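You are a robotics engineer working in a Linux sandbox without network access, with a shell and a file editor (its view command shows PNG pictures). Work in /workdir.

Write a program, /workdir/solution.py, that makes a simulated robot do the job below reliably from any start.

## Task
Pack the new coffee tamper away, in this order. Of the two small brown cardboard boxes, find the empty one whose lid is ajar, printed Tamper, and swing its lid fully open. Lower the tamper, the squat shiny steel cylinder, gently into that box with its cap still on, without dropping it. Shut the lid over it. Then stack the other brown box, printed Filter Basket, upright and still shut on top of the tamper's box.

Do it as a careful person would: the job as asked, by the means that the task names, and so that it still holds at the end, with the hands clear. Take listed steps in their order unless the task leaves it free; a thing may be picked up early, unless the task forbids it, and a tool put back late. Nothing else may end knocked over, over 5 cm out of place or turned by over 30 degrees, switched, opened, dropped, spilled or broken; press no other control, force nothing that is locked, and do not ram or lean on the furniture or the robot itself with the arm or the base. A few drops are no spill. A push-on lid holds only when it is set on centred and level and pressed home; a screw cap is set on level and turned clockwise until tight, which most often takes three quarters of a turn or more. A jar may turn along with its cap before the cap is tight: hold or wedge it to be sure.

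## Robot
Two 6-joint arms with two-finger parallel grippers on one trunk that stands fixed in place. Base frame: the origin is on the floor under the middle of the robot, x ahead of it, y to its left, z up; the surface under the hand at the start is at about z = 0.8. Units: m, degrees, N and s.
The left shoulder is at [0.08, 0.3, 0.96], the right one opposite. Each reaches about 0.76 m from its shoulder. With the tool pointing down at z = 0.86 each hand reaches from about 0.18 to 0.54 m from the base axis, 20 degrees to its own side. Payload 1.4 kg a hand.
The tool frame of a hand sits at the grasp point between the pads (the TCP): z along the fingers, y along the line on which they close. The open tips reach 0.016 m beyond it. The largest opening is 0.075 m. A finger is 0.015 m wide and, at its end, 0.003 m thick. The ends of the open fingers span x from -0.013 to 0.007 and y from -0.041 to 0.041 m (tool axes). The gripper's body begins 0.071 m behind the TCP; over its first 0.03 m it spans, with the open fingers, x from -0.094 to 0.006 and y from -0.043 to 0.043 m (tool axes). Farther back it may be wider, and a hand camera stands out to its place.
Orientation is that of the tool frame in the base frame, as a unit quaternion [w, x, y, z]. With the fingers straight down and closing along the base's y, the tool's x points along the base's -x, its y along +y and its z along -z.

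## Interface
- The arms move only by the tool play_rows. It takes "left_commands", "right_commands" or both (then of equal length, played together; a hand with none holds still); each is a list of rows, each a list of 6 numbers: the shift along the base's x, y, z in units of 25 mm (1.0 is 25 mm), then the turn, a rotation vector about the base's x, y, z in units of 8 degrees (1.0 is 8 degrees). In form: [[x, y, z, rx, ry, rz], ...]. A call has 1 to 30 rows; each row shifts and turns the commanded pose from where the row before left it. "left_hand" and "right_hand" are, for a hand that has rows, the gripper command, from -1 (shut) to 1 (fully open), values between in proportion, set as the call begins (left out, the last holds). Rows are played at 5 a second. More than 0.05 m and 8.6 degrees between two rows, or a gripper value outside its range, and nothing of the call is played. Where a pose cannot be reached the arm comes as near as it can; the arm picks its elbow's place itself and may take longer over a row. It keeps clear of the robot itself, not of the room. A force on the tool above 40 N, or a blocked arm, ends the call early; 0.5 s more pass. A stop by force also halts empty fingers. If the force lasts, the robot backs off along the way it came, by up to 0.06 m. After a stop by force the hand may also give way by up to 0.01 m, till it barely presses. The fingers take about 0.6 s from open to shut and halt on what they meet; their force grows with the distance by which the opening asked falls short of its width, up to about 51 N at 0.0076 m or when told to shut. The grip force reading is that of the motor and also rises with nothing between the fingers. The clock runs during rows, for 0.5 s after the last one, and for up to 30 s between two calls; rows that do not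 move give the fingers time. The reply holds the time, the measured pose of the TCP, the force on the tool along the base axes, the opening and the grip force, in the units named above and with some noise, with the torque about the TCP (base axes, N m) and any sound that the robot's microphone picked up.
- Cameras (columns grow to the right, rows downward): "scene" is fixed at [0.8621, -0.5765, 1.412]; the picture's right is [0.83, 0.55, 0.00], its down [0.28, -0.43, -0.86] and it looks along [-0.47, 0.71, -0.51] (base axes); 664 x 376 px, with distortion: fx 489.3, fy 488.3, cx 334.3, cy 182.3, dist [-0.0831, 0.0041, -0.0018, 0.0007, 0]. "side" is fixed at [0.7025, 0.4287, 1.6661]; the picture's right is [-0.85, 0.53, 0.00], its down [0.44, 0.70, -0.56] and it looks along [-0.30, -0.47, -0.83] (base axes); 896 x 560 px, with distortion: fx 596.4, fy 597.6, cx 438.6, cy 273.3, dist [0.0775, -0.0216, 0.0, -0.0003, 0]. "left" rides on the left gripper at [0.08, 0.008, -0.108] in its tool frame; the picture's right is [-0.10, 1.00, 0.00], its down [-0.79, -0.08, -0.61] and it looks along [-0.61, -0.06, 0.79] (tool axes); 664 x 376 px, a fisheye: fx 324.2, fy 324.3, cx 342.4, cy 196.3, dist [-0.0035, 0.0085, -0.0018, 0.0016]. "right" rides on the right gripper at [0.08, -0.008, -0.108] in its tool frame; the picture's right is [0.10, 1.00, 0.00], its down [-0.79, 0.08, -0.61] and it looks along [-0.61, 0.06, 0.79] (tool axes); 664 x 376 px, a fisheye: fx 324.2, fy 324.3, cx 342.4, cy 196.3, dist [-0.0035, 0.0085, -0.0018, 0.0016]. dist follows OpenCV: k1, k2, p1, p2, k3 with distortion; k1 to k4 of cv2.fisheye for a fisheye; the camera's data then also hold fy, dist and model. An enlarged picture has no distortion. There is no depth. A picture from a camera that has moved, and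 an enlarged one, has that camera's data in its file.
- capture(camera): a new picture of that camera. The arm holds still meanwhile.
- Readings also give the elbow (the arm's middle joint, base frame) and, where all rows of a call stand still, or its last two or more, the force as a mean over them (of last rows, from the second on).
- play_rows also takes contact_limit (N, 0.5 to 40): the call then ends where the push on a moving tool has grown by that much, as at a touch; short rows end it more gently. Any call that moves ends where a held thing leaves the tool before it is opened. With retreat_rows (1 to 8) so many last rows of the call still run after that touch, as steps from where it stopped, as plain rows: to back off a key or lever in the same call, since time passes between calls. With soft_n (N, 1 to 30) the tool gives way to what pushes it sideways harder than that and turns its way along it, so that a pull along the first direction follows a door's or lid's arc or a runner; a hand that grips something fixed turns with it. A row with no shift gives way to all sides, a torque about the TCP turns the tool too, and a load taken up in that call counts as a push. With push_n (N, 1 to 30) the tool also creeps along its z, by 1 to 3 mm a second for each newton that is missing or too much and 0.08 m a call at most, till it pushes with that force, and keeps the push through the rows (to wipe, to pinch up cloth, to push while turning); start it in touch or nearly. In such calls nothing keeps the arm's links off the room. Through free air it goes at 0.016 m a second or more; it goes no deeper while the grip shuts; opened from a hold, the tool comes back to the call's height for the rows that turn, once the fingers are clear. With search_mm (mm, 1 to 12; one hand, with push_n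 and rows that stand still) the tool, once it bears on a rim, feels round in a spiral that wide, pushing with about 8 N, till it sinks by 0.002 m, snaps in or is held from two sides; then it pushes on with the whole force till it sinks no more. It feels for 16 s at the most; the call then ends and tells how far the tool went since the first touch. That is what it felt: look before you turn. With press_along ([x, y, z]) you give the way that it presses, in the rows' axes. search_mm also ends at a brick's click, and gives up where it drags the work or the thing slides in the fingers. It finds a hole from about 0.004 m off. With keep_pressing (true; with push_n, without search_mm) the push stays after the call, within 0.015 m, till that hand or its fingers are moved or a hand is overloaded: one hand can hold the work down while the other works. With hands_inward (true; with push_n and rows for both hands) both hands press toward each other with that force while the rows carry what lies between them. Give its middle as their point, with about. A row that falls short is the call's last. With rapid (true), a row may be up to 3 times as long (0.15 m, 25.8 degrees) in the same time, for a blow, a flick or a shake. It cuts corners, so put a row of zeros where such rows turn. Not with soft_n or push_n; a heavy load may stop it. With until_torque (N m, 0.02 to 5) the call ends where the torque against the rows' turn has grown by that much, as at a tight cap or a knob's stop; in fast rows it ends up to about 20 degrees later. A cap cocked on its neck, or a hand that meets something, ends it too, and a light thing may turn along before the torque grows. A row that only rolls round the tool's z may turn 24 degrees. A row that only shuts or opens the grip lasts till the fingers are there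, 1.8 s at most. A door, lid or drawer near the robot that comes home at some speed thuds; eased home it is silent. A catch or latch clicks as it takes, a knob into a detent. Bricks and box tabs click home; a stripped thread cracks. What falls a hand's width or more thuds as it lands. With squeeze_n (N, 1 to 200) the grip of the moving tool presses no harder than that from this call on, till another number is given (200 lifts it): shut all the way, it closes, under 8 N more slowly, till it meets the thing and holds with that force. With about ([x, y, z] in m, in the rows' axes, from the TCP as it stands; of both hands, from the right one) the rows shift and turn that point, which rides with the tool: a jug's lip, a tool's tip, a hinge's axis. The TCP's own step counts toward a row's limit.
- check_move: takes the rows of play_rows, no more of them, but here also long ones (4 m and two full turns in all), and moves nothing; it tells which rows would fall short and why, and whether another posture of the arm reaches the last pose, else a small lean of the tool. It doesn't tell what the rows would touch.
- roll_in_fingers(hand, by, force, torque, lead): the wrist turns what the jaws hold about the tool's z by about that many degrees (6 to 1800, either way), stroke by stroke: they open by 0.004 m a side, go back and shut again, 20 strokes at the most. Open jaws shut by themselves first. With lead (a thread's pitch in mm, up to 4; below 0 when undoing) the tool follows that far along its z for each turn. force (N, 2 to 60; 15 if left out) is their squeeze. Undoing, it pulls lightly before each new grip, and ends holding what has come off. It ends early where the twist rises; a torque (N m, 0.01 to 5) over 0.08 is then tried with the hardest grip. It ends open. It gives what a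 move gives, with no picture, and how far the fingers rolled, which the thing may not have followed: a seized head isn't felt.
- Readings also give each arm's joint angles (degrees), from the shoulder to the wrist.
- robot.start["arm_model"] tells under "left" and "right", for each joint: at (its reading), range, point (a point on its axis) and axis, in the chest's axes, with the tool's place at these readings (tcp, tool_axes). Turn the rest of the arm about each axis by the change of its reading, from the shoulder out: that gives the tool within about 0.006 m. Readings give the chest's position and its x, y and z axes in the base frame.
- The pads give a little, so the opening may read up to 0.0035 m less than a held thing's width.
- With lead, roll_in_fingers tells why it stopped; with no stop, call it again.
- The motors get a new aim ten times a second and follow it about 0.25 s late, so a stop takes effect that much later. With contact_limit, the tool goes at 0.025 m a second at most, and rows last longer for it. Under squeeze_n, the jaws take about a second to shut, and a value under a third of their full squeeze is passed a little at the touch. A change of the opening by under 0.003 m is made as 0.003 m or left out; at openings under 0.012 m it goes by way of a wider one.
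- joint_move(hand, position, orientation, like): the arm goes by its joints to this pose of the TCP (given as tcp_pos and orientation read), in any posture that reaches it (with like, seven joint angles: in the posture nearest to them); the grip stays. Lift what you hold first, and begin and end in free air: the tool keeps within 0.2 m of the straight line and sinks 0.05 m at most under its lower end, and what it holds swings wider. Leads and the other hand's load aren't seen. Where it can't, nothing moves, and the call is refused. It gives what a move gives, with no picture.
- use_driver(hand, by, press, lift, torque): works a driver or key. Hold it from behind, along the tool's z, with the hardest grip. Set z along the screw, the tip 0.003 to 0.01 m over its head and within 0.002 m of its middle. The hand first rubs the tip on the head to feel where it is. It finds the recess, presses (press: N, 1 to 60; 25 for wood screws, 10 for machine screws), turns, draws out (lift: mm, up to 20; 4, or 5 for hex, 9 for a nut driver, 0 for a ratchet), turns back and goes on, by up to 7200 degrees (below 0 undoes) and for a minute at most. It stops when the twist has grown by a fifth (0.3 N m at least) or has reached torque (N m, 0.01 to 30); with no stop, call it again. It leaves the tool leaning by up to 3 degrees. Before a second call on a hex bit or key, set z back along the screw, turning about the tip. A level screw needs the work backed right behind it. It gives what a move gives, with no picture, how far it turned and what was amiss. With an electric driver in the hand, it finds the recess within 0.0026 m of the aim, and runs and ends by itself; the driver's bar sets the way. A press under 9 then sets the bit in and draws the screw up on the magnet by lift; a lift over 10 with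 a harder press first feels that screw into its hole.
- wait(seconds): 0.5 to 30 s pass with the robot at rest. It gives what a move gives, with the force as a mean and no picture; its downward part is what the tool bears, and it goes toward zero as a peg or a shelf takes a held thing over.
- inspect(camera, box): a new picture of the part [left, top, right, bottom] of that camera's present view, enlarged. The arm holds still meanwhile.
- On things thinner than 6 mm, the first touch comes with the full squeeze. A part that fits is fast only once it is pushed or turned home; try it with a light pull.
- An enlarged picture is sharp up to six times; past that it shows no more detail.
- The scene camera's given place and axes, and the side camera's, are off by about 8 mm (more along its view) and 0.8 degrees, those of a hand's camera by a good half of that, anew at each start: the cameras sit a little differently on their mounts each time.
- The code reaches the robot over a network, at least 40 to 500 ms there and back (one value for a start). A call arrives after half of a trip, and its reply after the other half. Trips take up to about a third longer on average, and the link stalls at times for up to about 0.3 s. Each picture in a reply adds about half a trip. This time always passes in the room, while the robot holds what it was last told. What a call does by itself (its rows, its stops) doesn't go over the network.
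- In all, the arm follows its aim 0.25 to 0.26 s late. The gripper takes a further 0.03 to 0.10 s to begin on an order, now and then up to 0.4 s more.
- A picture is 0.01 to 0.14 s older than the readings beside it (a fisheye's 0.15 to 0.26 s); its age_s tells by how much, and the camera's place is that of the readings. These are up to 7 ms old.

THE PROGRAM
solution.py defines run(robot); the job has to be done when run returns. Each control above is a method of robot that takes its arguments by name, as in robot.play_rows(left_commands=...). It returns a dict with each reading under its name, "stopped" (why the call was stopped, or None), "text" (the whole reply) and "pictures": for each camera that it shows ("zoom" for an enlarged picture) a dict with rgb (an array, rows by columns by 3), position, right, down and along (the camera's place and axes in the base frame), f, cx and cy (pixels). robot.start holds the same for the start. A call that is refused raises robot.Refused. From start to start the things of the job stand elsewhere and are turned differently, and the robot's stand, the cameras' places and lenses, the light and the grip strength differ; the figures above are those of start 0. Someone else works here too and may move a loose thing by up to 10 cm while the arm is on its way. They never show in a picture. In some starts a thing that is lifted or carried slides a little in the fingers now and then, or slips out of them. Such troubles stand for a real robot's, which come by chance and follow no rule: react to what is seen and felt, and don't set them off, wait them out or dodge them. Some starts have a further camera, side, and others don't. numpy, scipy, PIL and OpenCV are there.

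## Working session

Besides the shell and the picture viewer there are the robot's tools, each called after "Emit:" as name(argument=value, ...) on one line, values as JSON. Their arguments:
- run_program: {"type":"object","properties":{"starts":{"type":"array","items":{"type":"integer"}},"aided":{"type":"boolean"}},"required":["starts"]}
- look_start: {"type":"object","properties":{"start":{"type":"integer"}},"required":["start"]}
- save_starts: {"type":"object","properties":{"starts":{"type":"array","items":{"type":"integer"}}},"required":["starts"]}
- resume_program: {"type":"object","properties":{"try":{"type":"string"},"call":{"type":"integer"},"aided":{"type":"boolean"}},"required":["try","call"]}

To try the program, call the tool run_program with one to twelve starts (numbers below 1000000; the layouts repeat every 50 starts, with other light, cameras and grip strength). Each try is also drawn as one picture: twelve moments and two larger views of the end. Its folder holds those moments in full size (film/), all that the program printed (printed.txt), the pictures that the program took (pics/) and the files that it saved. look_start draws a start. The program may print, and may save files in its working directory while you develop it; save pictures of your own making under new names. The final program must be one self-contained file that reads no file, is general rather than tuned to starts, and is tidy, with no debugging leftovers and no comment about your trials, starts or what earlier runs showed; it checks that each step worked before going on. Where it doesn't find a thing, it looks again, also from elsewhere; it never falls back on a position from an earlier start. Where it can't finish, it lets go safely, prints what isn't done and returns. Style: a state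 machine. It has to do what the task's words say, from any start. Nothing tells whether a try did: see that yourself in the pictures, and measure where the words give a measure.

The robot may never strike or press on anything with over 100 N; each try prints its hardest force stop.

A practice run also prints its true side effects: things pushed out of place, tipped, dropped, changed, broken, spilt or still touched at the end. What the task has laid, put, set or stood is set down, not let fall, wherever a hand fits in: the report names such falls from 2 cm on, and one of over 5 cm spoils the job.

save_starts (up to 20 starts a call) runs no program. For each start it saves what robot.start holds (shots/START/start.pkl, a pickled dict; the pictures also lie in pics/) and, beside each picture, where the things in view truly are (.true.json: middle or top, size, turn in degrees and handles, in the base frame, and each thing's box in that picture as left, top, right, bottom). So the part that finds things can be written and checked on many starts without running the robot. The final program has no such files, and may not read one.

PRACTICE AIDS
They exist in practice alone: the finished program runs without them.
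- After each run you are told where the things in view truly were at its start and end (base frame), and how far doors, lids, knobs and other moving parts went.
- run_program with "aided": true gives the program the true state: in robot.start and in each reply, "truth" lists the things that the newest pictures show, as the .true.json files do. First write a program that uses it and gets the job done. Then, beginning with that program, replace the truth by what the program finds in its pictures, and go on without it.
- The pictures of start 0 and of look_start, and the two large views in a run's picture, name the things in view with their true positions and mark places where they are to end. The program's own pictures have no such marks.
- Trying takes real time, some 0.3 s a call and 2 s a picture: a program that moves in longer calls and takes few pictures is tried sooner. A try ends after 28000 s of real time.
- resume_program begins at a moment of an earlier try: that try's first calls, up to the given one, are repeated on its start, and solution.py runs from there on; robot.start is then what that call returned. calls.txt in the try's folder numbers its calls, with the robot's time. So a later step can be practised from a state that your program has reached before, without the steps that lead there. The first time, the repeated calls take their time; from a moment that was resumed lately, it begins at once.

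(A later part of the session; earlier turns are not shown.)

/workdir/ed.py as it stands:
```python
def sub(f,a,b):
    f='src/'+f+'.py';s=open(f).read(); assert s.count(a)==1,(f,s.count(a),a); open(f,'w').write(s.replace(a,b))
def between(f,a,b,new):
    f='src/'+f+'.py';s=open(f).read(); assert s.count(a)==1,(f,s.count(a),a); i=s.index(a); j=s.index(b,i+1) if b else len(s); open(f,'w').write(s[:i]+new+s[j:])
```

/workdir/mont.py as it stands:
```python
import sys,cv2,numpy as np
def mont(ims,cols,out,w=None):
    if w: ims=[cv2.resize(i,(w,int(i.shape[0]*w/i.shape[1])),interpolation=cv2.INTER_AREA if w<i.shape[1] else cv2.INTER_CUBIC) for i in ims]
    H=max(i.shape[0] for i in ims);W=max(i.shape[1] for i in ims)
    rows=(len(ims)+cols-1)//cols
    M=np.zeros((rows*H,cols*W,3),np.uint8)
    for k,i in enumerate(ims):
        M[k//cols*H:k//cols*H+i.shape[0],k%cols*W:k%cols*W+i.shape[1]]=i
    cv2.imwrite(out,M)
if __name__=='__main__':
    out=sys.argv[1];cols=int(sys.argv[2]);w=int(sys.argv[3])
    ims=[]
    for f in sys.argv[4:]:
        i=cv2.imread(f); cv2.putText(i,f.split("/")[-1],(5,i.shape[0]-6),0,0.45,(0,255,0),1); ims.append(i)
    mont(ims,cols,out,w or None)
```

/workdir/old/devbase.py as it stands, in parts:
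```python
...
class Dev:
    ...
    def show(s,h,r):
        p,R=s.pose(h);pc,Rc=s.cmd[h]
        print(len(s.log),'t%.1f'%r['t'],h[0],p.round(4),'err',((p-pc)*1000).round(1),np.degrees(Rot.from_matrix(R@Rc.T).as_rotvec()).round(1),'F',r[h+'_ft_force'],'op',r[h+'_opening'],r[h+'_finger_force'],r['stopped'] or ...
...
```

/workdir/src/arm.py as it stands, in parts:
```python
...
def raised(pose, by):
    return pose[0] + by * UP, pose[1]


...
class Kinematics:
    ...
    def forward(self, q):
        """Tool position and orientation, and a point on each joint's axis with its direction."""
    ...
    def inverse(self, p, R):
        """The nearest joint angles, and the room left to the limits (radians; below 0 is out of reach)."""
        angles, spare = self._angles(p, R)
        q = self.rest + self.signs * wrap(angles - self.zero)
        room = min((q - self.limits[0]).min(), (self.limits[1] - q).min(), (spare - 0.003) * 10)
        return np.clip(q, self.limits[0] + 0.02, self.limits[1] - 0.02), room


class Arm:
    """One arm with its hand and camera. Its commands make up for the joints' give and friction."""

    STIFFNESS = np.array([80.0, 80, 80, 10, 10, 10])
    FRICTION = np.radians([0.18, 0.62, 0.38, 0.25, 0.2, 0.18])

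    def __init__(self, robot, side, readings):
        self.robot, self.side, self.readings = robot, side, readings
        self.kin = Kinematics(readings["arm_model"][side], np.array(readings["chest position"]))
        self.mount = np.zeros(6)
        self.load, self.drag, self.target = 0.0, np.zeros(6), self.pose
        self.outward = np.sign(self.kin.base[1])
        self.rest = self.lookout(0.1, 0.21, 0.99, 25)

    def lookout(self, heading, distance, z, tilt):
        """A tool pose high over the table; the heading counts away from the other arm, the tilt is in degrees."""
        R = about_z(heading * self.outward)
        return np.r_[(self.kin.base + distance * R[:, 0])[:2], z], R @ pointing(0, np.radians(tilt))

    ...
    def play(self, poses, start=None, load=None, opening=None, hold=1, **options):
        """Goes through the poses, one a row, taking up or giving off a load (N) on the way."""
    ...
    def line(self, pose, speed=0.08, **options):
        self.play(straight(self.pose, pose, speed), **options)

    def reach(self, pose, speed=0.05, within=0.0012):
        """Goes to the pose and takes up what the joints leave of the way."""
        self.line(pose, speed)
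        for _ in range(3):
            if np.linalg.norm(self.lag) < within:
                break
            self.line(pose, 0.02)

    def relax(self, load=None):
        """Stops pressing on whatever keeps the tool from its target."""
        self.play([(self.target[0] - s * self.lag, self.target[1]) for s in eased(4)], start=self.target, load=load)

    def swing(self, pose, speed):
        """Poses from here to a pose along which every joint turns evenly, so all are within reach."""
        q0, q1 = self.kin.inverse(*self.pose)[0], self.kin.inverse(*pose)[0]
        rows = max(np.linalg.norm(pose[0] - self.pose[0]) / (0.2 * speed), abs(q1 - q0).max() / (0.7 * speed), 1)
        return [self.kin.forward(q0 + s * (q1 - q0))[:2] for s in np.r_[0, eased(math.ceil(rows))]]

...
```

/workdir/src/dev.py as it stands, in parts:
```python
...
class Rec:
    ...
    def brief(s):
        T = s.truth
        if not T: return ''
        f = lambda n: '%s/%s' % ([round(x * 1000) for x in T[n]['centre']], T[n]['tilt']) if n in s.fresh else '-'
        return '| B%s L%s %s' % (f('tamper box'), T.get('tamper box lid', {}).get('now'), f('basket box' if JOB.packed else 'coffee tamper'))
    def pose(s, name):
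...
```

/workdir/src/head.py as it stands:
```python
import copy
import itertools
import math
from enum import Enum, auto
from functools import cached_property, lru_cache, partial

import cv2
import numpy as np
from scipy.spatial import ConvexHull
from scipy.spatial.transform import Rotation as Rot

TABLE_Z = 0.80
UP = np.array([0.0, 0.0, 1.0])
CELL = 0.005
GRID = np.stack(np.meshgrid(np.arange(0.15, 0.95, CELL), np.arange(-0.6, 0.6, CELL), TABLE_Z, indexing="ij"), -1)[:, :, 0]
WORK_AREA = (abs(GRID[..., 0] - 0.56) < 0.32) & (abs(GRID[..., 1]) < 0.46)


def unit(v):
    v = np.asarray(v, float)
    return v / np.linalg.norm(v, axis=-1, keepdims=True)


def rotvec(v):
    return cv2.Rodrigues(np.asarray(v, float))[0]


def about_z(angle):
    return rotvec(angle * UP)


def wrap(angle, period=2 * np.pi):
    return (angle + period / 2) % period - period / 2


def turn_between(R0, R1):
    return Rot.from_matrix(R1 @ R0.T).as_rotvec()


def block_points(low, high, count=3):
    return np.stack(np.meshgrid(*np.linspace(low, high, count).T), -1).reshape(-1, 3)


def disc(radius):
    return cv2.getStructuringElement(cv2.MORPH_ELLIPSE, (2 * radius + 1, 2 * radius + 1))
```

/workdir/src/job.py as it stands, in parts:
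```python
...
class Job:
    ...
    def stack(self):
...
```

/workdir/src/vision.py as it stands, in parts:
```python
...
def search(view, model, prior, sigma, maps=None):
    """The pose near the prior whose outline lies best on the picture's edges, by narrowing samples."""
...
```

```bash
cd /workdir && cat > show.py <<'E'
import sys,re,glob
# show.py run [from to] : short log;  -v gives the moves too
r=glob.glob('runs/%03d_*'%int(sys.argv[1]))[0];a=[x for x in sys.argv[2:] if x[0]!='-'];v='-v' in sys.argv;q='-q' in sys.argv
lo,hi=(int(a[0]),int(a[1])) if a else (0,1e9);n=0
for l in open(r+'/out.txt'):
    m=re.search(r'#(\d+)',l)
    if m:n=int(m.group(1))
    if not lo<=n<=hi:continue
    if l.startswith('    #') and not v and '!!' not in l:continue
    if q and re.match(r'  f\d',l):continue
    l=re.sub(r'\s+',' ',l).replace(', ',' ').replace('[ ','[').replace(' ]',']').replace('tamper box','BOX').replace('basket box','BSK')
    l=re.sub(r'0\.(\d\d\d)\d\b',r'\1',l)
    print(l[:210])
E
python3 show.py 13 -q | head -60;  python3 show.py 13 85 190 -v
```

```text
== PREPARE #0 
== SURVEY #6 
== OPEN_LID #12 
 plan ('left' 'tilt 30' 'over -6' 0.075) 
 plan ('left' 'tilt 30' 'over -7' 0.075) 
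== PICK #30 
 plan ('left' 52 (0.032 0.003 0.0) -47 'cost 2.3' [0.31 -0.12 0.8] 'turn' -12) 
 plan ('left' 55 (0.032 0.003 0.0) -26 'cost 2.3' [0.31 -0.12 0.8] 'turn' -33) 
== SET_ASIDE #44 
== PICK #55 
 plan ('left' 18 (0.054 -0.003 0.3) -26 'cost 0.8' None 'turn' 161) 
== LOWER_IN #66 
 #96 t175 l n10 [418 -033 899] lag [-2.4 1.3 -2.8] F [-5.0 4.1 -0.8] op 020 0.0 | B[417 -28 834]/0 L150.0 [416 -25 842]/180 !! ['stopped in row 9 (left hand): the held thing left the tool; the commanded pose is
LOWER_IN: the left arm stopped in row 9 (left hand): the held thing left the tool; the commanded pose is now the measured one 
== RECOVER #96 
== SURVEY #100 
== SHUT_LID #127 
 plan ('left' 'tilt 30' 'over -8' 0.075) 
 plan ('left' 'tilt 30' 'over -7' 0.075) 
 #149 t282 l n12 [364 -054 893] lag [-1. 1.8 -12.6] F [1.1 0.4 9.0] op 074 0.0 | B[418 -28 834]/0 L-0.0 [696 190 832]/0 !! ['heard: thud'] 
== PICK #153 
 plan ('left' 52 (0.034 0.002 0.0) 0 'cost 0.2' None 'turn' 90) 
 plan ('left' 55 (0.034 0.002 0.0) 0 'cost 0.2' None 'turn' 90) 
PICK: the BSK isn't where it was last seen 
== RECOVER #166 
== SURVEY #170 
== PICK #175 
 plan ('left' 52 (0.034 0.002 0.0) 0 'cost 0.5' None 'turn' 90) 
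 plan ('left' 55 (0.034 0.002 0.0) 0 'cost 0.1' None 'turn' 90) 
PICK: the BSK isn't where it was last seen 
== RECOVER #186 
== SURVEY #190 
== PICK #209 
 plan ('left' 55 (0.034 0.002 0.0) 270 'cost 0.5' None 'turn' -180) 
PICK: the BSK isn't where it was last seen 
== RECOVER #221 
== SURVEY #225 
== PICK #244 
 plan ('left' 55 (0.034 0.002 0.0) 0 'cost 0.5' None 'turn' 90) 
PICK: the BSK isn't where it was last seen 
== RECOVER #252 
== SURVEY #256 
== PICK #275 
 plan ('left' 55 (0.034 0.002 0.0) 0 'cost 0.4' None 'turn' 90) 
PICK: the BSK isn't where it was last seen 
== RECOVER #286 
== SURVEY #290 
== PICK #309 
 plan ('left' 55 (0.034 0.002 0.0) 270 'cost 0.4' None 'turn' -180) 
PICK: the BSK isn't where it was last seen 
== RECOVER #317 
== SURVEY #321 
== PICK #340 
 plan ('left' 55 (0.034 0.002 0.0) 270 'cost 0.4' None 'turn' -180) 
PICK: the BSK isn't where it was last seen 
== RECOVER #349 
== SURVEY #353 
== PICK #372 
 plan ('left' 55 (0.034 0.002 0.0) 270 'cost 0.4' None 'turn' -180) 
PICK: the BSK isn't where it was last seen 
 #85 t150 l n7 [416 -029 880] lag [0.2 0. -2.2] F [-1.4 0.7 -4.0] op 048 50.4 | B[418 -29 834]/0 L150.0 [418 -28 848]/178 
 #86 t152 l n7 [416 -030 878] lag [0.2 0.4 -2.6] F [0.5 -0.8 -3.4] op 048 51.2 | B[418 -29 834]/0 L150.0 [418 -28 846]/178 
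 #87 t154 l n7 [416 -030 0.877] lag [0.2 0.6 -3.3] F [-0.3 -0.1 -1.9] op 048 50.9 | B[418 -29 834]/0 L150.0 [418 -28 844]/178 
 #88 t156 l n7 [417 -030 875] lag [-0.7 0.8 -4.5] F [1.7 -2.7 -1.1] op 048 51.0 | B[418 -29 834]/0 L150.0 [419 -28 843]/178 
 #89 t159 l n7 [417 -030 875] lag [-0.9 0.8 -6.9] F [2.1 -4.2 -0.1] op 048 50.7 | B[418 -29 834]/0 L150.0 [419 -28 843]/178 
 #90 t161 l n7 [0.417 -030 874] lag [0.3 0.2 0.7] F [-2.6 1.7 -0.1] op 048 51.2 | B[418 -29 834]/0 L150.0 [419 -28 843]/178 
 #91 t163 l n4 [416 -032 0.875] lag [0.9 1.7 0.6] F [-0.6 -0.5 0.7] op 051 0.1 | B[418 -29 834]/0 L149.8 [420 -29 842]/180 
 #92 t165 l n7 [415 -030 894] lag [0.5 -1.6 2.9] F [-0.5 0.2 -1.5] op 051 0.1 | B[418 -29 834]/0 L149.8 [420 -29 842]/180 
 f31 #93 fit BOX [421.6 -32.2 802.5] yaw -149.7 tilt [-0.8 -0.2] lid 149.9 m0.87 s0.87 v0.80 ERR [2.7 -3.4 2.5] y-1.7 l0.1 
 f32 #93 fit BOX [421.6 -32.1 802.6] yaw -149.7 tilt [-0.8 -0.2] lid 149.9 m0.89 s0.89 v0.80 ERR [2.7 -3.3 2.6] y-1.7 l0.1 
 #94 t168 l n8 [415 -031 872] lag [0.9 -1.3 2.1] F [2.6 -2.2 1.0] op 051 0.1 | B[418 -29 834]/0 L149.8 [420 -29 842]/180 
 #95 t171 l n7 [415 -031 0.873] lag [0.5 -1.3 2.] F [3.5 -4.2 1.8] op 048 4.7 | B[418 -29 834]/0 L149.9 [420 -29 842]/180 
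 #96 t175 l n10 [418 -033 899] lag [-2.4 1.3 -2.8] F [-5.0 4.1 -0.8] op 020 0.0 | B[417 -28 834]/0 L150.0 [416 -25 842]/180 !! ['stopped in row 9 (left hand): the held thing left the tool; the commanded pose is
LOWER_IN: the left arm stopped in row 9 (left hand): the held thing left the tool; the commanded pose is now the measured one 
== RECOVER #96 
 #97 t177 l n7 [418 -034 900] lag [0.7 0.6 -0.4] F [-1.4 0.0 -0.3] op 0.0 0.0 | B[417 -28 834]/0 L150.0 [416 -25 842]/180 
 #98 t179 l n7 [418 -034 900] lag [0.7 0.6 -0.4] F [-0.3 0.1 -0.9] op 0.0 0.2 | B[417 -28 834]/0 L150.0 [416 -25 842]/180 
 #99 t182 l n10 [401 -027 952] lag [0.6 -2.6 10.1] F [-4.5 3.9 -4.2] op 0.0 0.0 | B[417 -28 834]/0 L150.0 [416 -25 842]/180 
 #100 t186 l n18 [269 318 0.994] lag [-0.2 2.4 -4.] F [2.6 -1.1 2.4] op 0.0 0.0 | B[417 -28 834]/0 L150.0 [416 -25 842]/180 
== SURVEY #100 
 f33 #102 rec BOX [749.5 27.8 787.1] yaw 44.5 tilt [-0.2 -1.] lid -1.8 m0.24 s0.40 v1.00 ERR [332.3 54.7 -12.9] y12.5 l-151.8 
 f34 #102 rec BSK [748.7 22.8 807.1] yaw 43.4 tilt [0.7 0.1] lid 0.0 m0.18 s0.22 v1.00 ERR [53.5 -167. 7.1] y27.4 l0.0 
 f35 #103 rec BOX [691.1 187.9 795.5] yaw -74.0 tilt [0.7 0.6] lid 9.9 m0.77 s0.80 v1.00 ERR [274.8 216.5 -4.5] y-16.0 l-140.1 
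 f36 #103 rec BSK [691.6 187. 795.5] yaw 15.8 tilt [-0.4 -0.6] lid 0.0 m0.80 s0.83 v1.00 ERR [-4.8 -3.6 -4.5] y-0.2 l0.0 
 f37 #104 rec BOX [410.7 -29.9 800.4] yaw -148.1 tilt [-0.2 0.1] lid 152.2 m0.79 s0.86 v1.00 ERR [-6.5 -1.8 0.4] y-0.1 l2.2 
 f38 #104 rec BSK [410.6 -30.1 799.5] yaw 32.5 tilt [-1.4 -2.1] lid 0.0 m0.53 s0.71 v1.00 ERR [-286.9 -222.3 -0.5] y16.5 l0.0 
 f39 #105 rec tamper [724.9 20. 809.3] yaw -0.0 tilt [0.5 0.2] lid 0.0 m0.25 s0.25 v1.00 ERR [309.4 45.2 7.3] y-0.0 l0.0 
 f40 #106 rec tamper [866.4 -214.8 799.3] yaw -0.0 tilt [-0.5 -0.4] lid 0.0 m0.07 s0.16 v1.00 ERR [449.9 -190.2 -2.7] y-0.0 l0.0 
 f41 #107 rec tamper [781.6 31.4 798.7] yaw 0.3 tilt [-0.2 1.] lid 0.0 m0.22 s0.22 v1.00 ERR [365.4 57.5 -3.3] y0.0 l0.0 
 f42 #108 rec tamper [663.6 -9.7 801.] yaw -0.0 tilt [0.9 -0.3] lid 0.0 m0.39 s0.39 v1.00 ERR [248.6 15. -1.] y-0.0 l0.0 
 f43 #109 rec tamper [729.9 -465.7 789.8] yaw 0.1 tilt [0.2 -1.1] lid 0.0 m0.29 s0.29 v1.00 ERR [314.1 -441.8 -12.2] y0.0 l0.0 
 f44 #110 fit tamper [409.7 -29.4 800.2] yaw -148.1 tilt [-0.5 1.5] lid 0.0 m0.73 s0.73 v0.43 ERR [-6.8 -2.9 -1.8] y0.0 l0.0 
 f45 #112 rec tamper [541.2 447.2 804.6] yaw 0.6 tilt [1.2 -0.6] lid 0.0 m0.16 s0.26 v1.00 ERR [126.5 471.6 2.6] y0.0 l0.0 
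 f46 #113 rec tamper [451.3 40.6 798.7] yaw 0.6 tilt [-0.6 -1.] lid 0.0 m0.12 s0.18 v1.00 ERR [34.6 64.6 -3.3] y0.0 l0.0 
 f47 #114 rec tamper [764.9 -18.6 797.8] yaw -0.1 tilt [-0.1 -0.6] lid 0.0 m0.24 s0.24 v1.00 ERR [348.8 5.7 -4.2] y-0.0 l0.0 
 f48 #115 rec tamper [775.6 52.6 798.] yaw -0.1 tilt [-0.6 -0.2] lid 0.0 m0.16 s0.16 v1.00 ERR [359. 77.4 -4.] y-0.0 l0.0 
 #116 t220 l n11 [311 177 1.009] lag [0.4 0.9 1.] F [-1.9 1.4 -2.7] op 0.0 0.0 | B[417 -28 834]/0 L150.0 [696 190 832]/0 
 f49 #117 rec tamper [540.8 454.6 804.5] yaw 0.0 tilt [-1.8 -4.3] lid 0.0 m0.29 s0.33 v1.00 ERR [122.9 475.1 2.3] y0.0 l0.0 
 f50 #117 rec tamper [650.9 -428.7 803.1] yaw 0.3 tilt [-6.1 6.6] lid 0.0 m0.28 s0.29 v0.99 ERR [2.285e+02 -3.968e+02 3.000e-01] y0.0 l0.0 
 f51 #117 rec tamper [837.2 185. 798.7] yaw -0.2 tilt [-5.2 -0.2] lid 0.0 m0.32 s0.38 v1.00 ERR [415.7 209.8 -3.6] y-0.0 l0.0 
 #118 t224 l n9 [401 137 1.009] lag [1.2 -3. 1.] F [-2.6 1.1 -1.8] op 0.0 0.1 | B[417 -28 834]/0 L150.0 [696 190 832]/0 
 f52 #119 rec tamper [690.7 -439. 794.7] yaw -0.2 tilt [-1. -3.2] lid 0.0 m0.30 s0.30 v1.00 ERR [273.7 -417.4 -7.4] y-0.0 l0.0 
 f53 #119 rec tamper [856.9 27.8 799.8] yaw -0.1 tilt [-3.9 0.9] lid 0.0 m0.33 s0.33 v1.00 ERR [436.8 53.8 -2.4] y-0.0 l0.0 
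 f54 #119 rec tamper [743.1 46.2 799.9] yaw 1.0 tilt [7.4 -3.4] lid 0.0 m0.30 s0.30 v1.00 ERR [334.9 67.7 -2.8] y0.0 l0.0 
 f55 #119 rec tamper [854.7 206.1 791.8] yaw 0.2 tilt [-1.6 -3.6] lid 0.0 m0.33 s0.36 v1.00 ERR [437. 227.3 -10.4] y0.0 l0.0 
 f56 #119 rec tamper [759.6 -159.5 799.] yaw 0.1 tilt [1.3 -2.] lid 0.0 m0.33 s0.33 v0.83 ERR [345. -136.5 -3.] y0.0 l0.0 
 f57 #119 rec tamper [881. -337.3 802.8] yaw 0.4 tilt [-0.1 4.1] lid 0.0 m0.27 s0.37 v1.00 ERR [464.8 -308.1 0.6] y0.0 l0.0 
 #120 t227 l n9 [492 091 1.0093] lag [-0.6 -0.2 0.7] F [-4.9 2.3 -2.3] op 0.0 0.0 | B[417 -28 834]/0 L150.0 [696 190 832]/0 
 f58 #121 rec tamper [829.8 218.9 797.7] yaw 0.3 tilt [5.8 -2.7] lid 0.0 m0.03 s0.33 v1.00 ERR [419.9 241.1 -4.7] y0.0 l0.0 
 f59 #121 rec tamper [749.7 44.7 799.3] yaw 0.3 tilt [3.8 -3.8] lid 0.0 m0.26 s0.26 v1.00 ERR [337.7 65.7 -3.] y0.0 l0.0 
 f60 #121 rec tamper [818.8 41.6 812.7] yaw 0.1 tilt [-2.9 1.3] lid 0.0 m0.29 s0.29 v1.00 ERR [399.8 67.9 10.6] y0.0 l0.0 
 f61 #121 rec tamper [692.9 -418.8 800.3] yaw 0.5 tilt [3. -12.] lid 0.0 m0.36 s0.36 v1.00 ERR [280.1 -406.4 -3.1] y0.0 l0.0 
 f62 #121 rec tamper [734.7 -25.2 795.5] yaw -0.0 tilt [3.6 -5.3] lid 0.0 m0.33 s0.33 v1.00 ERR [322.4 -5.8 -6.9] y-0.0 l0.0 
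 f63 #121 rec tamper [874.9 -332.8 804.3] yaw 0.1 tilt [-2.4 -0.8] lid 0.0 m0.21 s0.33 v1.00 ERR [456.4 -308.7 2.2] y0.0 l0.0 
 #122 t232 l n16 [270 320 992] lag [-1.3 0.6 -2.6] F [1.6 -0.4 1.5] op 0.0 0.1 | B[417 -28 834]/0 L150.0 [696 190 832]/0 
 #123 t235 r n11 [312 -179 1.0086] lag [-0.1 0.9 1.4] F [-3.0 -1.6 -1.8] op 075 0.1 | B[417 -28 834]/0 L150.0 [696 190 832]/0 
 f64 #124 rec tamper [760. 30.8 802.5] yaw 0.3 tilt [-3.9 6.1] lid 0.0 m0.36 s0.36 v1.00 ERR [339.9 62.2 0.] y0.0 l0.0 
 f65 #124 rec tamper [774.5 -16.9 807.1] yaw 0.1 tilt [2.1 -0.3] lid 0.0 m0.33 s0.33 v1.00 ERR [360.7 7.8 5.1] y0.0 l0.0 
 f66 #124 rec tamper [577.4 -2.2 795.8] yaw -0.0 tilt [-1. -1.] lid 0.0 m0.43 s0.43 v1.00 ERR [160.4 21.7 -6.2] y-0.0 l0.0 
 f67 #124 rec tamper [648.7 -440.9 788.5] yaw 0.2 tilt [-2. 3.7] lid 0.0 m0.09 s0.34 v1.00 ERR [230.6 -412.1 -13.7] y0.0 l0.0 
 #125 t239 r n9 [405 -131 1.0113] lag [-3.1 -3.5 -1.3] F [-0.5 -0.6 0.7] op 075 0.1 | B[417 -28 834]/0 L150.0 [696 190 832]/0 
 f68 #126 rec tamper [662.1 -455.8 796.2] yaw 0.1 tilt [-3.2 5.6] lid 0.0 m0.35 s0.35 v0.95 ERR [242.8 -424.9 -6.1] y0.0 l0.0 
 f69 #126 rec tamper [553.2 454.4 793.] yaw 0.0 tilt [1.3 -2.9] lid 0.0 m0.31 s0.40 v1.00 ERR [138.6 476.4 -9.1] y0.0 l0.0 
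 f70 #126 rec tamper [838.8 -263.6 800.4] yaw -0.0 tilt [2.1 -4.7] lid 0.0 m0.27 s0.32 v1.00 ERR [425. -243.6 -1.9] y-0.0 l0.0 
 f71 #126 rec tamper [882.3 -460.2 819.7] yaw -0.2 tilt [3.2 -0.6] lid 0.0 m0.48 s0.48 v1.00 ERR [469.7 -435.8 17.6] y-0.0 l0.0 
 #127 t243 r n13 [266 -324 0.992] lag [2.3 3.3 -2.] F [1.2 0.3 0.3] op 075 0.1 | B[417 -28 834]/0 L150.0 [696 190 832]/0 
== SHUT_LID #127 
 plan ('left' 'tilt 30' 'over -8' 0.075) 
 #128 t247 l n16 [447 0.047 989] lag [-0.1 -0.8 -0.1] F [-5.2 2.9 -1.3] op 0.0 0.0 | B[417 -28 834]/0 L150.0 [696 190 832]/0 
 #129 t250 l n4 [447 046 989] lag [0. 0. -0.1] F [-4.4 1.4 -2.1] op 075 0.0 | B[417 -28 834]/0 L150.0 [696 190 832]/0 
 f72 #130 fit BOX [422.8 -30.3 799.6] yaw -149.7 tilt [-1.9 0.3] lid 150.5 m0.83 s0.83 v0.88 ERR [3.8 -1.9 -0.4] y-1.7 l0.5 
 plan ('left' 'tilt 30' 'over -7' 0.075) 
 #131 t251 l n2 [456 045 989] lag [0.8 -1.5 0.4] F [-5.1 2.6 -3.0] op 075 0.0 | B[417 -28 834]/0 L150.0 [696 190 832]/0 
 f73 #132 fit BOX [424.3 -28.8 799.3] yaw -149.4 tilt [-1.9 0.1] lid 150.8 m0.82 s0.82 v0.85 ERR [5.4 -0.7 -0.8] y-1.4 l0.8 
 #133 t254 l n8 [460 023 944] lag [0.1 2.4 -0.8] F [-0.1 0.7 0.9] op 075 0.1 | B[417 -28 834]/0 L150.0 [696 190 832]/0 
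 #134 t256 l n2 [461 027 941] lag [-1. -0.9 2.3] F [6.8 -2.5 2.3] op 075 0.0 | B[417 -28 834]/0 L150.0 [696 190 832]/0 
 #135 t257 l n2 [459 027 0.942] lag [1. -1.3 1.6] F [4.0 -2.1 0.0] op 075 0.1 | B[417 -28 834]/0 L150.0 [696 190 832]/0 
 #136 t258 l n2 [461 024 946] lag [-0.9 1.7 -2.7] F [0.7 0.4 -0.6] op 075 0.0 | B[417 -28 834]/0 L150.0 [696 190 832]/0 
 f74 #137 fit BOX [423.1 -31.8 800.] yaw -149.5 tilt [-2. 0.1] lid 150.8 m0.77 s0.79 v0.90 ERR [4. -3.6 -0.] y-1.5 l0.8 
 #138 t261 l n8 [463 006 905] lag [0.6 -0.3 -2.1] F [0.7 1.3 1.1] op 075 0.1 | B[417 -28 834]/0 L150.0 [696 190 832]/0 
 #139 t262 l n2 [463 006 0.902] lag [0.4 -0.5 1.8] F [-4.8 3.3 -1.2] op 075 0.0 | B[417 -28 834]/0 L150.0 [696 190 832]/0 
 #140 t263 l n2 [465 005 904] lag [-1.1 0.7 -0.5] F [-5.6 3.4 0.0] op 075 0.1 | B[417 -28 834]/0 L150.0 [696 190 832]/0 
 #141 t264 l n2 [462 0.007 903] lag [1.5 -0.8 0.4] F [4.7 -1.9 0.1] op 075 0.1 | B[417 -28 834]/0 L150.0 [696 190 832]/0 
 f75 #142 fit BOX [421.8 -32.4 800.4] yaw -149.7 tilt [-2.3 -0.] lid 152.7 m0.69 s0.73 v0.99 ERR [2.4 -4.4 0.3] y-1.7 l2.7 
 #143 t267 l n9 [444 -006 923] lag [-1.3 0.8 1.6] F [-1.5 0.6 -1.6] op 075 0.1 | B[417 -28 834]/0 L128.0 [696 190 832]/0 
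 #144 t270 l n9 [419 -019 940] lag [0. 0.6 0.5] F [3.6 -1.3 -0.4] op 075 0.0 | B[417 -28 834]/0 L100.0 [696 190 832]/0 
 #145 t272 l n7 [399 -029 942] lag [0.4 -1.2 -0.3] F [5.5 -4.4 0.9] op 075 0.0 | B[417 -28 834]/0 L75.7 [696 190 832]/0 
 #146 t274 l n7 [382 -041 932] lag [-0.2 0.7 -0.1] F [4.1 -3.4 0.8] op 075 0.0 | B[417 -28 834]/0 L49.6 [696 190 832]/0 
 #147 t276 l n7 [370 -046 915] lag [-0.1 -1.4 0.2] F [4.1 -2.4 1.7] op 075 0.0 | B[417 -28 834]/0 L25.3 [696 190 832]/0 
 #148 t278 l n7 [363 -052 898] lag [0.1 -0. -3.5] F [2.3 -2.3 2.0] op 075 0.1 | B[417 -28 834]/0 L4.4 [696 190 832]/0 
 #149 t282 l n12 [364 -054 893] lag [-1. 1.8 -12.6] F [1.1 0.4 9.0] op 074 0.0 | B[418 -28 834]/0 L-0.0 [696 190 832]/0 !! ['heard: thud'] 
 #150 t284 l n7 [365 -055 896] lag [-0.8 1. -3.3] F [-2.2 1.7 -1.4] op 075 0.1 | B[418 -29 834]/0 L-0.0 [696 190 832]/0 
 #151 t285 l n2 [362 -052 898] lag [0.3 -0.4 2.4] F [-1.2 2.5 -1.7] op 075 0.0 | B[418 -29 834]/0 L-0.0 [696 190 832]/0 
 #152 t287 l n8 [355 -028 0.954] lag [0.3 0.6 5.] F [0.1 -1.1 -1.3] op 075 0.0 | B[418 -29 834]/0 L-0.0 [696 190 832]/0 
 f76 #153 fit BOX [426.7 -35.5 806.6] yaw -148.8 tilt [-1.8 0.1] lid -1.2 m0.71 s0.72 v1.00 ERR [6.8 -6.3 6.6] y-0.8 l-1.2 
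== PICK #153 
 plan ('left' 52 (0.034 0.002 0.0) 0 'cost 0.2' None 'turn' 90) 
 #154 t292 l n17 [630 169 915] lag [-0.3 -0.7 -3.4] F [-4.7 1.2 0.5] op 075 0.1 | B[418 -29 834]/0 L-0.0 [696 190 832]/0 
 f77 #155 fit BSK [698.6 192.9 804.3] yaw 14.9 tilt [-1.1 -2.] lid 0.0 m0.71 s0.78 v1.00 ERR [1.5 0.8 4.3] y-1.1 l0.0 
 plan ('left' 55 (0.034 0.002 0.0) 0 'cost 0.2' None 'turn' 90) 
 #156 t295 l n2 [632 174 911] lag [1.4 -0.5 6.4] F [2.5 -1.3 -1.4] op 075 0.1 | B[418 -29 834]/0 L-0.0 [696 190 832]/0 
 f78 #157 fit BSK [699.3 193.3 805.4] yaw 15.0 tilt [-1.3 -2.] lid 0.0 m0.77 s0.83 v1.00 ERR [2. 1.2 5.3] y-1.0 l0.0 
 #158 t298 l n8 [666 0.181 0.888] lag [-0.4 1.4 -5.4] F [-11.0 3.5 0.4] op 075 0.0 | B[418 -29 834]/0 L-0.0 [696 190 832]/0 
 #159 t299 l n3 [667 182 887] lag [-2. 0.3 -4.7] F [-3.2 1.4 1.5] op 075 0.1 | B[418 -29 834]/0 L-0.0 [696 190 832]/0 
 #160 t300 l n3 [666 182 882] lag [-0.8 -0.3 0.4] F [1.0 -0.5 1.4] op 075 0.1 | B[418 -29 834]/0 L-0.0 [696 190 832]/0 
 f79 #161 fit BSK [697.9 192.6 803.9] yaw 15.6 tilt [-0.6 -2.1] lid -0.0 m0.42 s0.77 v0.99 ERR [1.3 0.4 3.8] y-0.4 l-0.0 
 #162 t303 l n8 [690 189 849] lag [2.6 -0.1 2.4] F [-6.6 1.4 1.4] op 075 0.1 | B[418 -29 834]/0 L-0.0 [696 190 832]/0 
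 #163 t304 l n2 [0.694 0.189 852] lag [-0.7 0.7 -0.8] F [-7.0 1.2 -0.1] op 075 0.1 | B[418 -29 834]/0 L-0.0 [696 190 832]/0 
 #164 t305 l n2 [692 0.189 848] lag [0.9 0.7 3.2] F [0.7 -1.1 -2.7] op 075 0.0 | B[418 -29 834]/0 L-0.0 [696 190 832]/0 
 #165 t307 l n2 [692 190 848] lag [1.1 -0.6 2.7] F [-1.8 0.8 -1.7] op 075 0.1 | B[418 -29 834]/0 L-0.0 [696 190 832]/0 
 f80 #166 fit BSK [697.7 191.8 804.7] yaw 16.8 tilt [-0.7 -2.1] lid 0.0 m0.00 s0.87 v0.73 ERR [1. -0.4 4.7] y0.8 l0.0 
PICK: the BSK isn't where it was last seen 
== RECOVER #166 
 #167 t309 l n7 [691 191 846] lag [0.4 -1.5 2.] F [3.6 -1.3 -0.7] op 075 0.0 | B[418 -29 834]/0 L-0.0 [696 190 832]/0 
 #168 t311 l n4 [691 191 846] lag [0.4 -1.5 1.9] F [4.5 -0.6 -1.0] op 075 0.1 | B[418 -29 834]/0 L-0.0 [696 190 832]/0 
 #169 t313 l n9 [0.653 178 888] lag [-0.9 0.7 1.] F [5.7 -1.7 -1.2] op 075 0.2 | B[418 -29 834]/0 L-0.0 [694 192 832]/0 
 #170 t318 l n20 [269 320 996] lag [-0.3 -0.1 -6.2] F [2.7 -1.2 1.1] op 075 0.0 | B[418 -29 834]/0 L-0.0 [694 192 832]/0 
== SURVEY #170 
 f81 #172 rec BSK [750.6 31.5 793.1] yaw 44.3 tilt [0.6 -1.1] lid 0.0 m0.19 s0.35 v1.00 ERR [57.2 -161.7 -6.9] y30.3 l0.0 
 f82 #173 rec BOX [408.7 -34.8 792.] yaw -147.8 tilt [-0.1 0.1] lid 2.7 m0.78 s0.85 v1.00 ERR [-9.4 -5.7 -8.] y0.2 l2.7 
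 f83 #174 rec BSK [689.2 189.3 796.7] yaw 14.4 tilt [-0.4 -0.3] lid 0.0 m0.78 s0.81 v1.00 ERR [-5.2 -3. -3.3] y0.4 l0.0 
== PICK #175 
 plan ('left' 52 (0.034 0.002 0.0) 0 'cost 0.5' None 'turn' 90) 
 #176 t332 l n19 [626 173 910] lag [0.7 -0.4 2.8] F [-3.8 2.0 0.2] op 075 0.0 | B[418 -29 834]/0 L-0.0 [694 192 832]/0 
 f84 #177 fit BSK [696.1 191.7 804.3] yaw 13.2 tilt [-1.2 -1.8] lid 0.0 m0.75 s0.82 v1.00 ERR [0.9 -2.1 4.3] y-0.8 l0.0 
 plan ('left' 55 (0.034 0.002 0.0) 0 'cost 0.1' None 'turn' 90) 
 #178 t335 l n2 [629 175 910] lag [1.5 -0.5 7.] F [5.9 -2.2 -0.8] op 075 0.0 | B[418 -29 834]/0 L-0.0 [694 192 832]/0 
 f85 #179 fit BSK [696.2 193. 805.7] yaw 13.2 tilt [-1.2 -1.9] lid 0.0 m0.73 s0.81 v1.00 ERR [1. -0.9 5.6] y-0.8 l0.0 
 #180 t338 l n8 [663 182 890] lag [-0.4 0.4 -7.5] F [-5.9 1.5 1.0] op 075 0.0 | B[418 -29 834]/0 L-0.0 [694 192 832]/0 
 #181 t339 l n3 [664 182 887] lag [-1.9 0.7 -4.4] F [-4.0 -0.7 1.4] op 075 0.0 | B[418 -29 834]/0 L-0.0 [694 192 832]/0 
 #182 t340 l n3 [661 184 879] lag [1. -1.2 3.8] F [2.7 -0.7 0.3] op 075 0.1 | B[418 -29 834]/0 L-0.0 [694 192 832]/0 
 #183 t342 l n3 [662 182 883] lag [0. 1.1 -0.7] F [-0.1 0.3 0.6] op 075 0.1 | B[418 -29 834]/0 L-0.0 [694 192 832]/0 
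 f86 #184 fit BSK [695.8 191.3 804.] yaw 13.3 tilt [-0.7 -2.2] lid 0.0 m0.50 s0.81 v1.00 ERR [1.1 -3. 3.9] y-0.7 l0.0 
 #185 t344 l n8 [690 188 852] lag [0.2 -0.4 -1.1] F [-7.3 1.7 0.1] op 075 0.0 | B[418 -29 834]/0 L-0.0 [694 192 832]/0 
 f87 #186 fit BSK [695.1 193.9 803.5] yaw 14.8 tilt [0.1 -2.] lid -0.0 m0.04 s0.87 v0.76 ERR [1.2 -0.2 3.5] y0.8 l-0.0 
PICK: the BSK isn't where it was last seen 
== RECOVER #186 
 #187 t347 l n7 [691 188 855] lag [-0.9 0.1 -3.] F [-1.2 0.8 -0.5] op 075 0.1 | B[418 -29 834]/0 L-0.0 [694 192 832]/0 
 #188 t349 l n4 [691 188 855] lag [-1. 0.1 -3.2] F [-1.5 -0.5 -1.5] op 075 0.0 | B[418 -29 834]/0 L-0.0 [694 192 832]/0 
 #189 t351 l n9 [0.649 0.178 888] lag [2.6 0.2 9.7] F [6.6 -1.4 -2.5] op 075 0.0 | B[418 -29 834]/0 L-0.0 [694 192 832]/0 
 #190 t356 l n19 [0.271 320 996] lag [-1.9 0.1 -6.9] F [3.1 0.3 2.2] op 075 0.0 | B[418 -29 834]/0 L-0.0 [694 192 832]/0 
== SURVEY #190 
```

```bash
cd /workdir && cat src/head.py src/vision.py src/arm.py > solution.py && cat >> solution.py <<'E'
import pickle
def run(robot):
    rd=dict(robot.start);a=Arm(robot,'left',rd);a.FRICTION=a.FRICTION*0
    a.line(raised(a.pose,0.1))
    goal=a.lookout(-0.3,0.5,1.02,50);a.play(a.swing(goal,0.15))
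    q=a.kin.inverse(*goal)[0];out=[];sg=np.array([1,-1,1,1,1,1])
    pose=a.kin.forward(q)[:2]
    for d in [.3]*40+[-.3]*40+[1.5]*8+[-1.5]*8+[.3]*20+[-.2]*12+[.2]*12:
        q=q+np.radians(d)*sg;new=a.kin.forward(q)[:2]
        a.play([new],start=pose,hold=2);pose=new
        out.append((q,a.kin.inverse(*a.pose)[0],rd['left_joint angles']))
    pickle.dump(out,open('st.pkl','wb'))
E
r=runs/013_start0; python3 mont.py v/m.png 4 300 $r/fit_078.jpg $r/fit_079.jpg $r/fit_080.jpg $r/fit_076.jpg
```

```text
(no output)
```

Emit:
run_program(starts=[0], aided=true)

```text
start 0: the program ran to its end; ended at 195 s after 142 calls; force stops 0; side effects: none; picture: runs/014_start0/film.png
truly, at the start (base frame, m): tamper box lid middle [0.422, -0.026, 0.894], turned to 44.3 degrees (shut 0.0, open 150.0); coffee tamper middle [0.651, 0.008, 0.845], turned -70.0 degrees; tamper box middle [0.417, -0.029, 0.834], turned 122.0 degrees; basket box middle [0.696, 0.19, 0.832], turned -74.0 degrees; tamping mat middle [0.56, -0.38, 0.803], turned -86.0 degrees; espresso cup middle [0.525, 0.46, 0.828], turned 180.0 degrees; espresso cup middle [0.54, 0.55, 0.828], turned 110.0 degrees; milk pitcher middle [0.651, 0.435, 0.847], turned 60.0 degrees; basket box lid middle [0.7, 0.191, 0.864], turned to -0.0 degrees (shut 0.0, open 150.0); teaspoon middle [0.715, -0.41, 0.807], turned -10.0 degrees; kitchen scale middle [0.58, -0.61, 0.809], turned -90.0 degrees; bubble wrap middle [0.644, 0.031, 0.803], its own corners [[0.595, 0.128, 0.809], [0.597, -0.067, 0.809], [0.703, -0.07, 0.803], [0.695, 0.129, 0.803]], 100% lying open; kitchen scale tare button middle [0.494, -0.665, 0.819], slid to -0.0 (shut 0.0, open 0.002); tamper cap middle [0.651, 0.008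, 0.818], turned -70.0 degrees; sugar bowl middle [0.74, -0.495, 0.82], turned -90.0 degrees
truly, at the end (base frame, m): tamper box lid middle [0.422, -0.026, 0.894], turned to 44.3 degrees (shut 0.0, open 150.0); coffee tamper middle [0.651, 0.008, 0.845], turned -70.0 degrees; tamper box middle [0.417, -0.029, 0.834], turned 122.0 degrees; basket box middle [0.696, 0.19, 0.832], turned -74.0 degrees; tamping mat middle [0.56, -0.38, 0.803], turned -86.0 degrees; basket box lid middle [0.7, 0.191, 0.864], turned to -0.0 degrees (shut 0.0, open 150.0); bubble wrap middle [0.644, 0.031, 0.803], its own corners [[0.595, 0.128, 0.809], [0.597, -0.067, 0.809], [0.703, -0.07, 0.803], [0.695, 0.129, 0.803]], 100% lying open; tamper cap middle [0.651, 0.008, 0.818], turned -70.0 degrees; latte cup middle [0.756, 0.021, 0.839], turned -90.0 degrees; teaspoon middle [0.715, -0.41, 0.807], turned -10.0 degrees; kitchen scale middle [0.58, -0.61, 0.809], turned -90.0 degrees; espresso cup middle [0.525, 0.46, 0.828], turned 180.0 degrees; kitchen scale tare button middle [0.494, -0.665, 0.819], slid to -0.0 (shut 0.0, open 0.002); milk pitcher middle [0.651, 0.435, 0.847], turned 60.0 degrees; sugar bowl middle [0.74, -0.495, 0.82], turned -90.0 degrees
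truly, parts that move: tamper box lid turns from 0 (shut) to 150 (open) degrees: 44.3 at the start, 44.3 to 44.3 on the way, 44.3 at the end; basket box lid turns from 0 (shut) to 150 (open) degrees: -0 at the start, -0 to -0 on the way, -0 at the end; kitchen scale tare button slides from 0 (shut) to 2 (open) mm: -0 at the start, -0 to -0 on the way, -0 at the end; brew lever turns from 0 (shut) to 62 (open) degrees: -0 at the start, -0 to -0 on the way, -0 at the end
```

View /workdir/v/m.png

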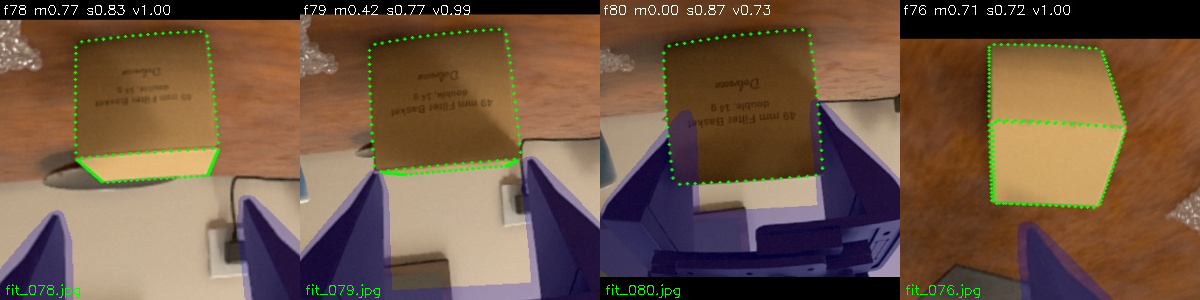

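```bash
cd /workdir && python3 - <<'E'
import pickle,numpy as np,cv2
from mont import mont
o=pickle.load(open('runs/014_start0/st.pkl','rb'))
c=np.degrees([x[0] for x in o]);m=np.degrees([x[1] for x in o]);ims=[]
seg=[(0,40,(255,0,0)),(40,80,(0,0,255)),(80,88,(255,160,0)),(88,96,(0,160,255)),(96,116,(0,160,0)),(116,128,(160,0,160)),(128,140,(0,0,0))]
for j in range(6):
    im=np.full((260,400,3),255,np.uint8);cv2.line(im,(0,130),(400,130),(200,200,200))
    for y in(-1,1):cv2.line(im,(0,130+y*80),(400,130+y*80),(230,230,230))
    x=(m[:,j]-m[:,j].min())*30+15;y=130-(c[:,j]-m[:,j])*80
    for a,b,col in seg:
        P=np.stack([x[max(a-1,0):b],y[max(a-1,0):b]],1).astype(np.int32);cv2.polylines(im,[P],False,col,1,cv2.LINE_AA)
        for p in P[1:]:cv2.circle(im,tuple(map(int,p)),2,col,-1)
    cv2.putText(im,'j%d'%(j+1),(3,14),0,.5,(0,0,0));ims.append(im)
mont(ims,3,'v/m.png')
E
```

```text
(no output)
```

View /workdir/v/m.png

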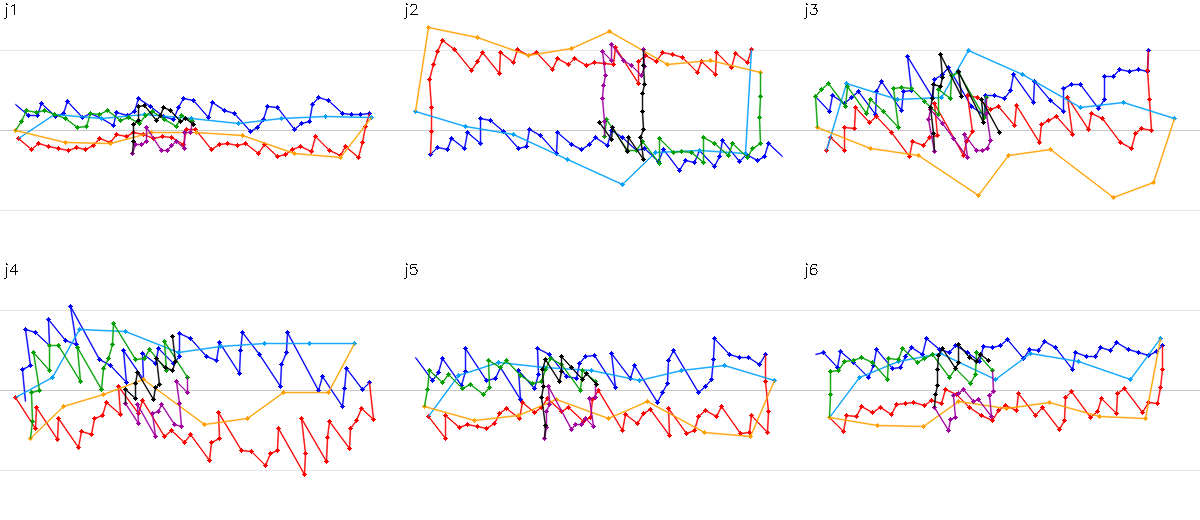

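```bash
cd /workdir && python3 - <<'E'
from ed import *
between('arm','    def reach(self','    def relax','''    def trim(self):
        """A small step toward the target by as few joints as will do, as each joint that moves adds scatter."""
        target, q = self.target, self.kin.inverse(*self.pose)[0]
        p, _, points, axes = self.kin.forward(q)
        J, steps = np.cross(axes, p - points).T, []
        for used in itertools.product((0, 1), repeat=6):
            if 1 <= sum(used) <= 3:
                step = used * np.linalg.lstsq(np.vstack([J * used, 0.05 * np.eye(6)]), np.r_[self.lag, np.zeros(6)], rcond=None)[0]
                scatter = used * self.SCATTER * np.where(step * self.drag < 0, 1.5, 1) + 0.2 * abs(step)
                steps.append((np.sum((J @ step - self.lag) ** 2) + np.sum((J * scatter) ** 2) + np.sum((0.1 * step) ** 2), step))
        self.play([self.kin.forward(q + 0.85 * min(steps, key=lambda s: s[0])[1])[:2]], hold=2)
        self.target = target

    def reach(self, pose, speed=0.05, within=(0.0015, 0.0015, 0.003)):
        """Goes to the pose and takes up what the joints leave of the way; within holds for x, y and z."""
        if np.linalg.norm(pose[0] - self.pose[0]) > 0.005 or np.linalg.norm(turn_between(self.pose[1], pose[1])) > 0.02:
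            self.line(pose, speed)
        self.target = pose
        for _ in range(6):
            if np.linalg.norm(self.lag / within) < 1:
                break
            self.trim()

''')
sub('arm','''    FRICTION = np.radians([0.18, 0.62, 0.38, 0.25, 0.2, 0.18])
''','''    FRICTION = np.radians([0.18, 0.55, 0.28, 0.27, 0.24, 0.24])
    SCATTER = np.radians([0.07, 0.08, 0.16, 0.16, 0.12, 0.1])
''')
E
cat src/head.py src/vision.py src/arm.py > solution.py && cat >> solution.py <<'E'
import pickle
def run(robot):
    rd=dict(robot.start);a=Arm(robot,'left',rd);rng=np.random.default_rng(1)
    a.line(raised(a.pose,0.1));out=[]
    for dist,tilt in((0.58,60),(0.4,18)):
        goal=a.lookout(-0.3,dist,0.96,tilt);a.play(a.swing(goal,0.15))
        for i in range(16):
            g=(goal[0]+rng.normal(0,0.012,3),goal[1]);a.line(g,0.05);e=[a.lag]
            for k in range(4):
                a.trim() if i%2 else a.line(g,0.02)
                e.append(a.lag)
            out.append(e)
    pickle.dump(out,open('st.pkl','wb'))
E
```

```text
(no output)
```

Emit:
run_program(starts=[0], aided=true)

```text
start 0: the program ran to its end; ended at 226 s after 163 calls; force stops 0; side effects: none; picture: runs/015_start0/film.png
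truly, at the start (base frame, m): tamper box lid middle [0.422, -0.026, 0.894], turned to 44.3 degrees (shut 0.0, open 150.0); coffee tamper middle [0.651, 0.008, 0.845], turned -70.0 degrees; tamper box middle [0.417, -0.029, 0.834], turned 122.0 degrees; basket box middle [0.696, 0.19, 0.832], turned -74.0 degrees; tamping mat middle [0.56, -0.38, 0.803], turned -86.0 degrees; espresso cup middle [0.525, 0.46, 0.828], turned 180.0 degrees; espresso cup middle [0.54, 0.55, 0.828], turned 110.0 degrees; milk pitcher middle [0.651, 0.435, 0.847], turned 60.0 degrees; basket box lid middle [0.7, 0.191, 0.864], turned to -0.0 degrees (shut 0.0, open 150.0); teaspoon middle [0.715, -0.41, 0.807], turned -10.0 degrees; kitchen scale middle [0.58, -0.61, 0.809], turned -90.0 degrees; bubble wrap middle [0.644, 0.031, 0.803], its own corners [[0.595, 0.128, 0.809], [0.597, -0.067, 0.809], [0.703, -0.07, 0.803], [0.695, 0.129, 0.803]], 100% lying open; kitchen scale tare button middle [0.494, -0.665, 0.819], slid to -0.0 (shut 0.0, open 0.002); tamper cap middle [0.651, 0.008, 0.818], turned -70.0 degrees; sugar bowl middle [0.74, -0.495, 0.82], turned -90.0 degrees
truly, at the end (base frame, m): tamper box lid middle [0.422, -0.026, 0.894], turned to 44.3 degrees (shut 0.0, open 150.0); coffee tamper middle [0.651, 0.008, 0.845], turned -70.0 degrees; tamper box middle [0.417, -0.029, 0.834], turned 122.0 degrees; basket box middle [0.696, 0.19, 0.832], turned -74.0 degrees; tamping mat middle [0.56, -0.38, 0.803], turned -86.0 degrees; basket box lid middle [0.7, 0.191, 0.864], turned to -0.0 degrees (shut 0.0, open 150.0); bubble wrap middle [0.644, 0.031, 0.803], its own corners [[0.595, 0.128, 0.809], [0.597, -0.067, 0.809], [0.703, -0.07, 0.803], [0.695, 0.129, 0.803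]], 100% lying open; espresso cup middle [0.525, 0.46, 0.828], turned 180.0 degrees; tamper cap middle [0.651, 0.008, 0.818], turned -70.0 degrees; milk pitcher middle [0.651, 0.435, 0.847], turned 60.0 degrees; teaspoon middle [0.715, -0.41, 0.807], turned -10.0 degrees; kitchen scale middle [0.58, -0.61, 0.809], turned -90.0 degrees; latte cup middle [0.756, 0.021, 0.839], turned -90.0 degrees; espresso cup middle [0.54, 0.55, 0.828], turned 110.0 degrees; kitchen scale tare button middle [0.494, -0.665, 0.819], slid to -0.0 (shut 0.0, open 0.002); sugar bowl middle [0.74, -0.495, 0.82], turned -90.0 degrees
truly, parts that move: tamper box lid turns from 0 (shut) to 150 (open) degrees: 44.3 at the start, 44.3 to 44.3 on the way, 44.3 at the end; basket box lid turns from 0 (shut) to 150 (open) degrees: -0 at the start, -0 to -0 on the way, -0 at the end; kitchen scale tare button slides from 0 (shut) to 2 (open) mm: -0 at the start, -0 to -0 on the way, -0 at the end; brew lever turns from 0 (shut) to 62 (open) degrees: -0 at the start, -0 to -0 on the way, -0 at the end
```

```bash
cd /workdir && python3 - <<'E'
import pickle,numpy as np
np.set_printoptions(precision=1,suppress=True)
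o=np.array(pickle.load(open('runs/015_start0/st.pkl','rb')))*1000
for k in(0,16):
    for m,n in((0,'line'),(1,'trim')):
        e=o[k+m:k+16:2];print(k,n,'xy',np.sqrt((e[...,:2]**2).sum(-1).mean(0)),'z',np.sqrt((e[...,2]**2).mean(0)))
E
```

```text
0 line xy [1.1 0.7 0.9 0.9 1.1] z [3.9 0.9 0.8 1.5 1.6]
0 trim xy [1.2 0.9 0.7 0.6 0.6] z [3.9 2.9 0.8 1.1 1.1]
16 line xy [1.4 1.  1.6 1.6 0.9] z [1.7 0.4 1.  1.  0.9]
16 trim xy [1.1 0.7 0.9 0.8 0.7] z [1.1 0.8 0.6 0.8 0.6]
```

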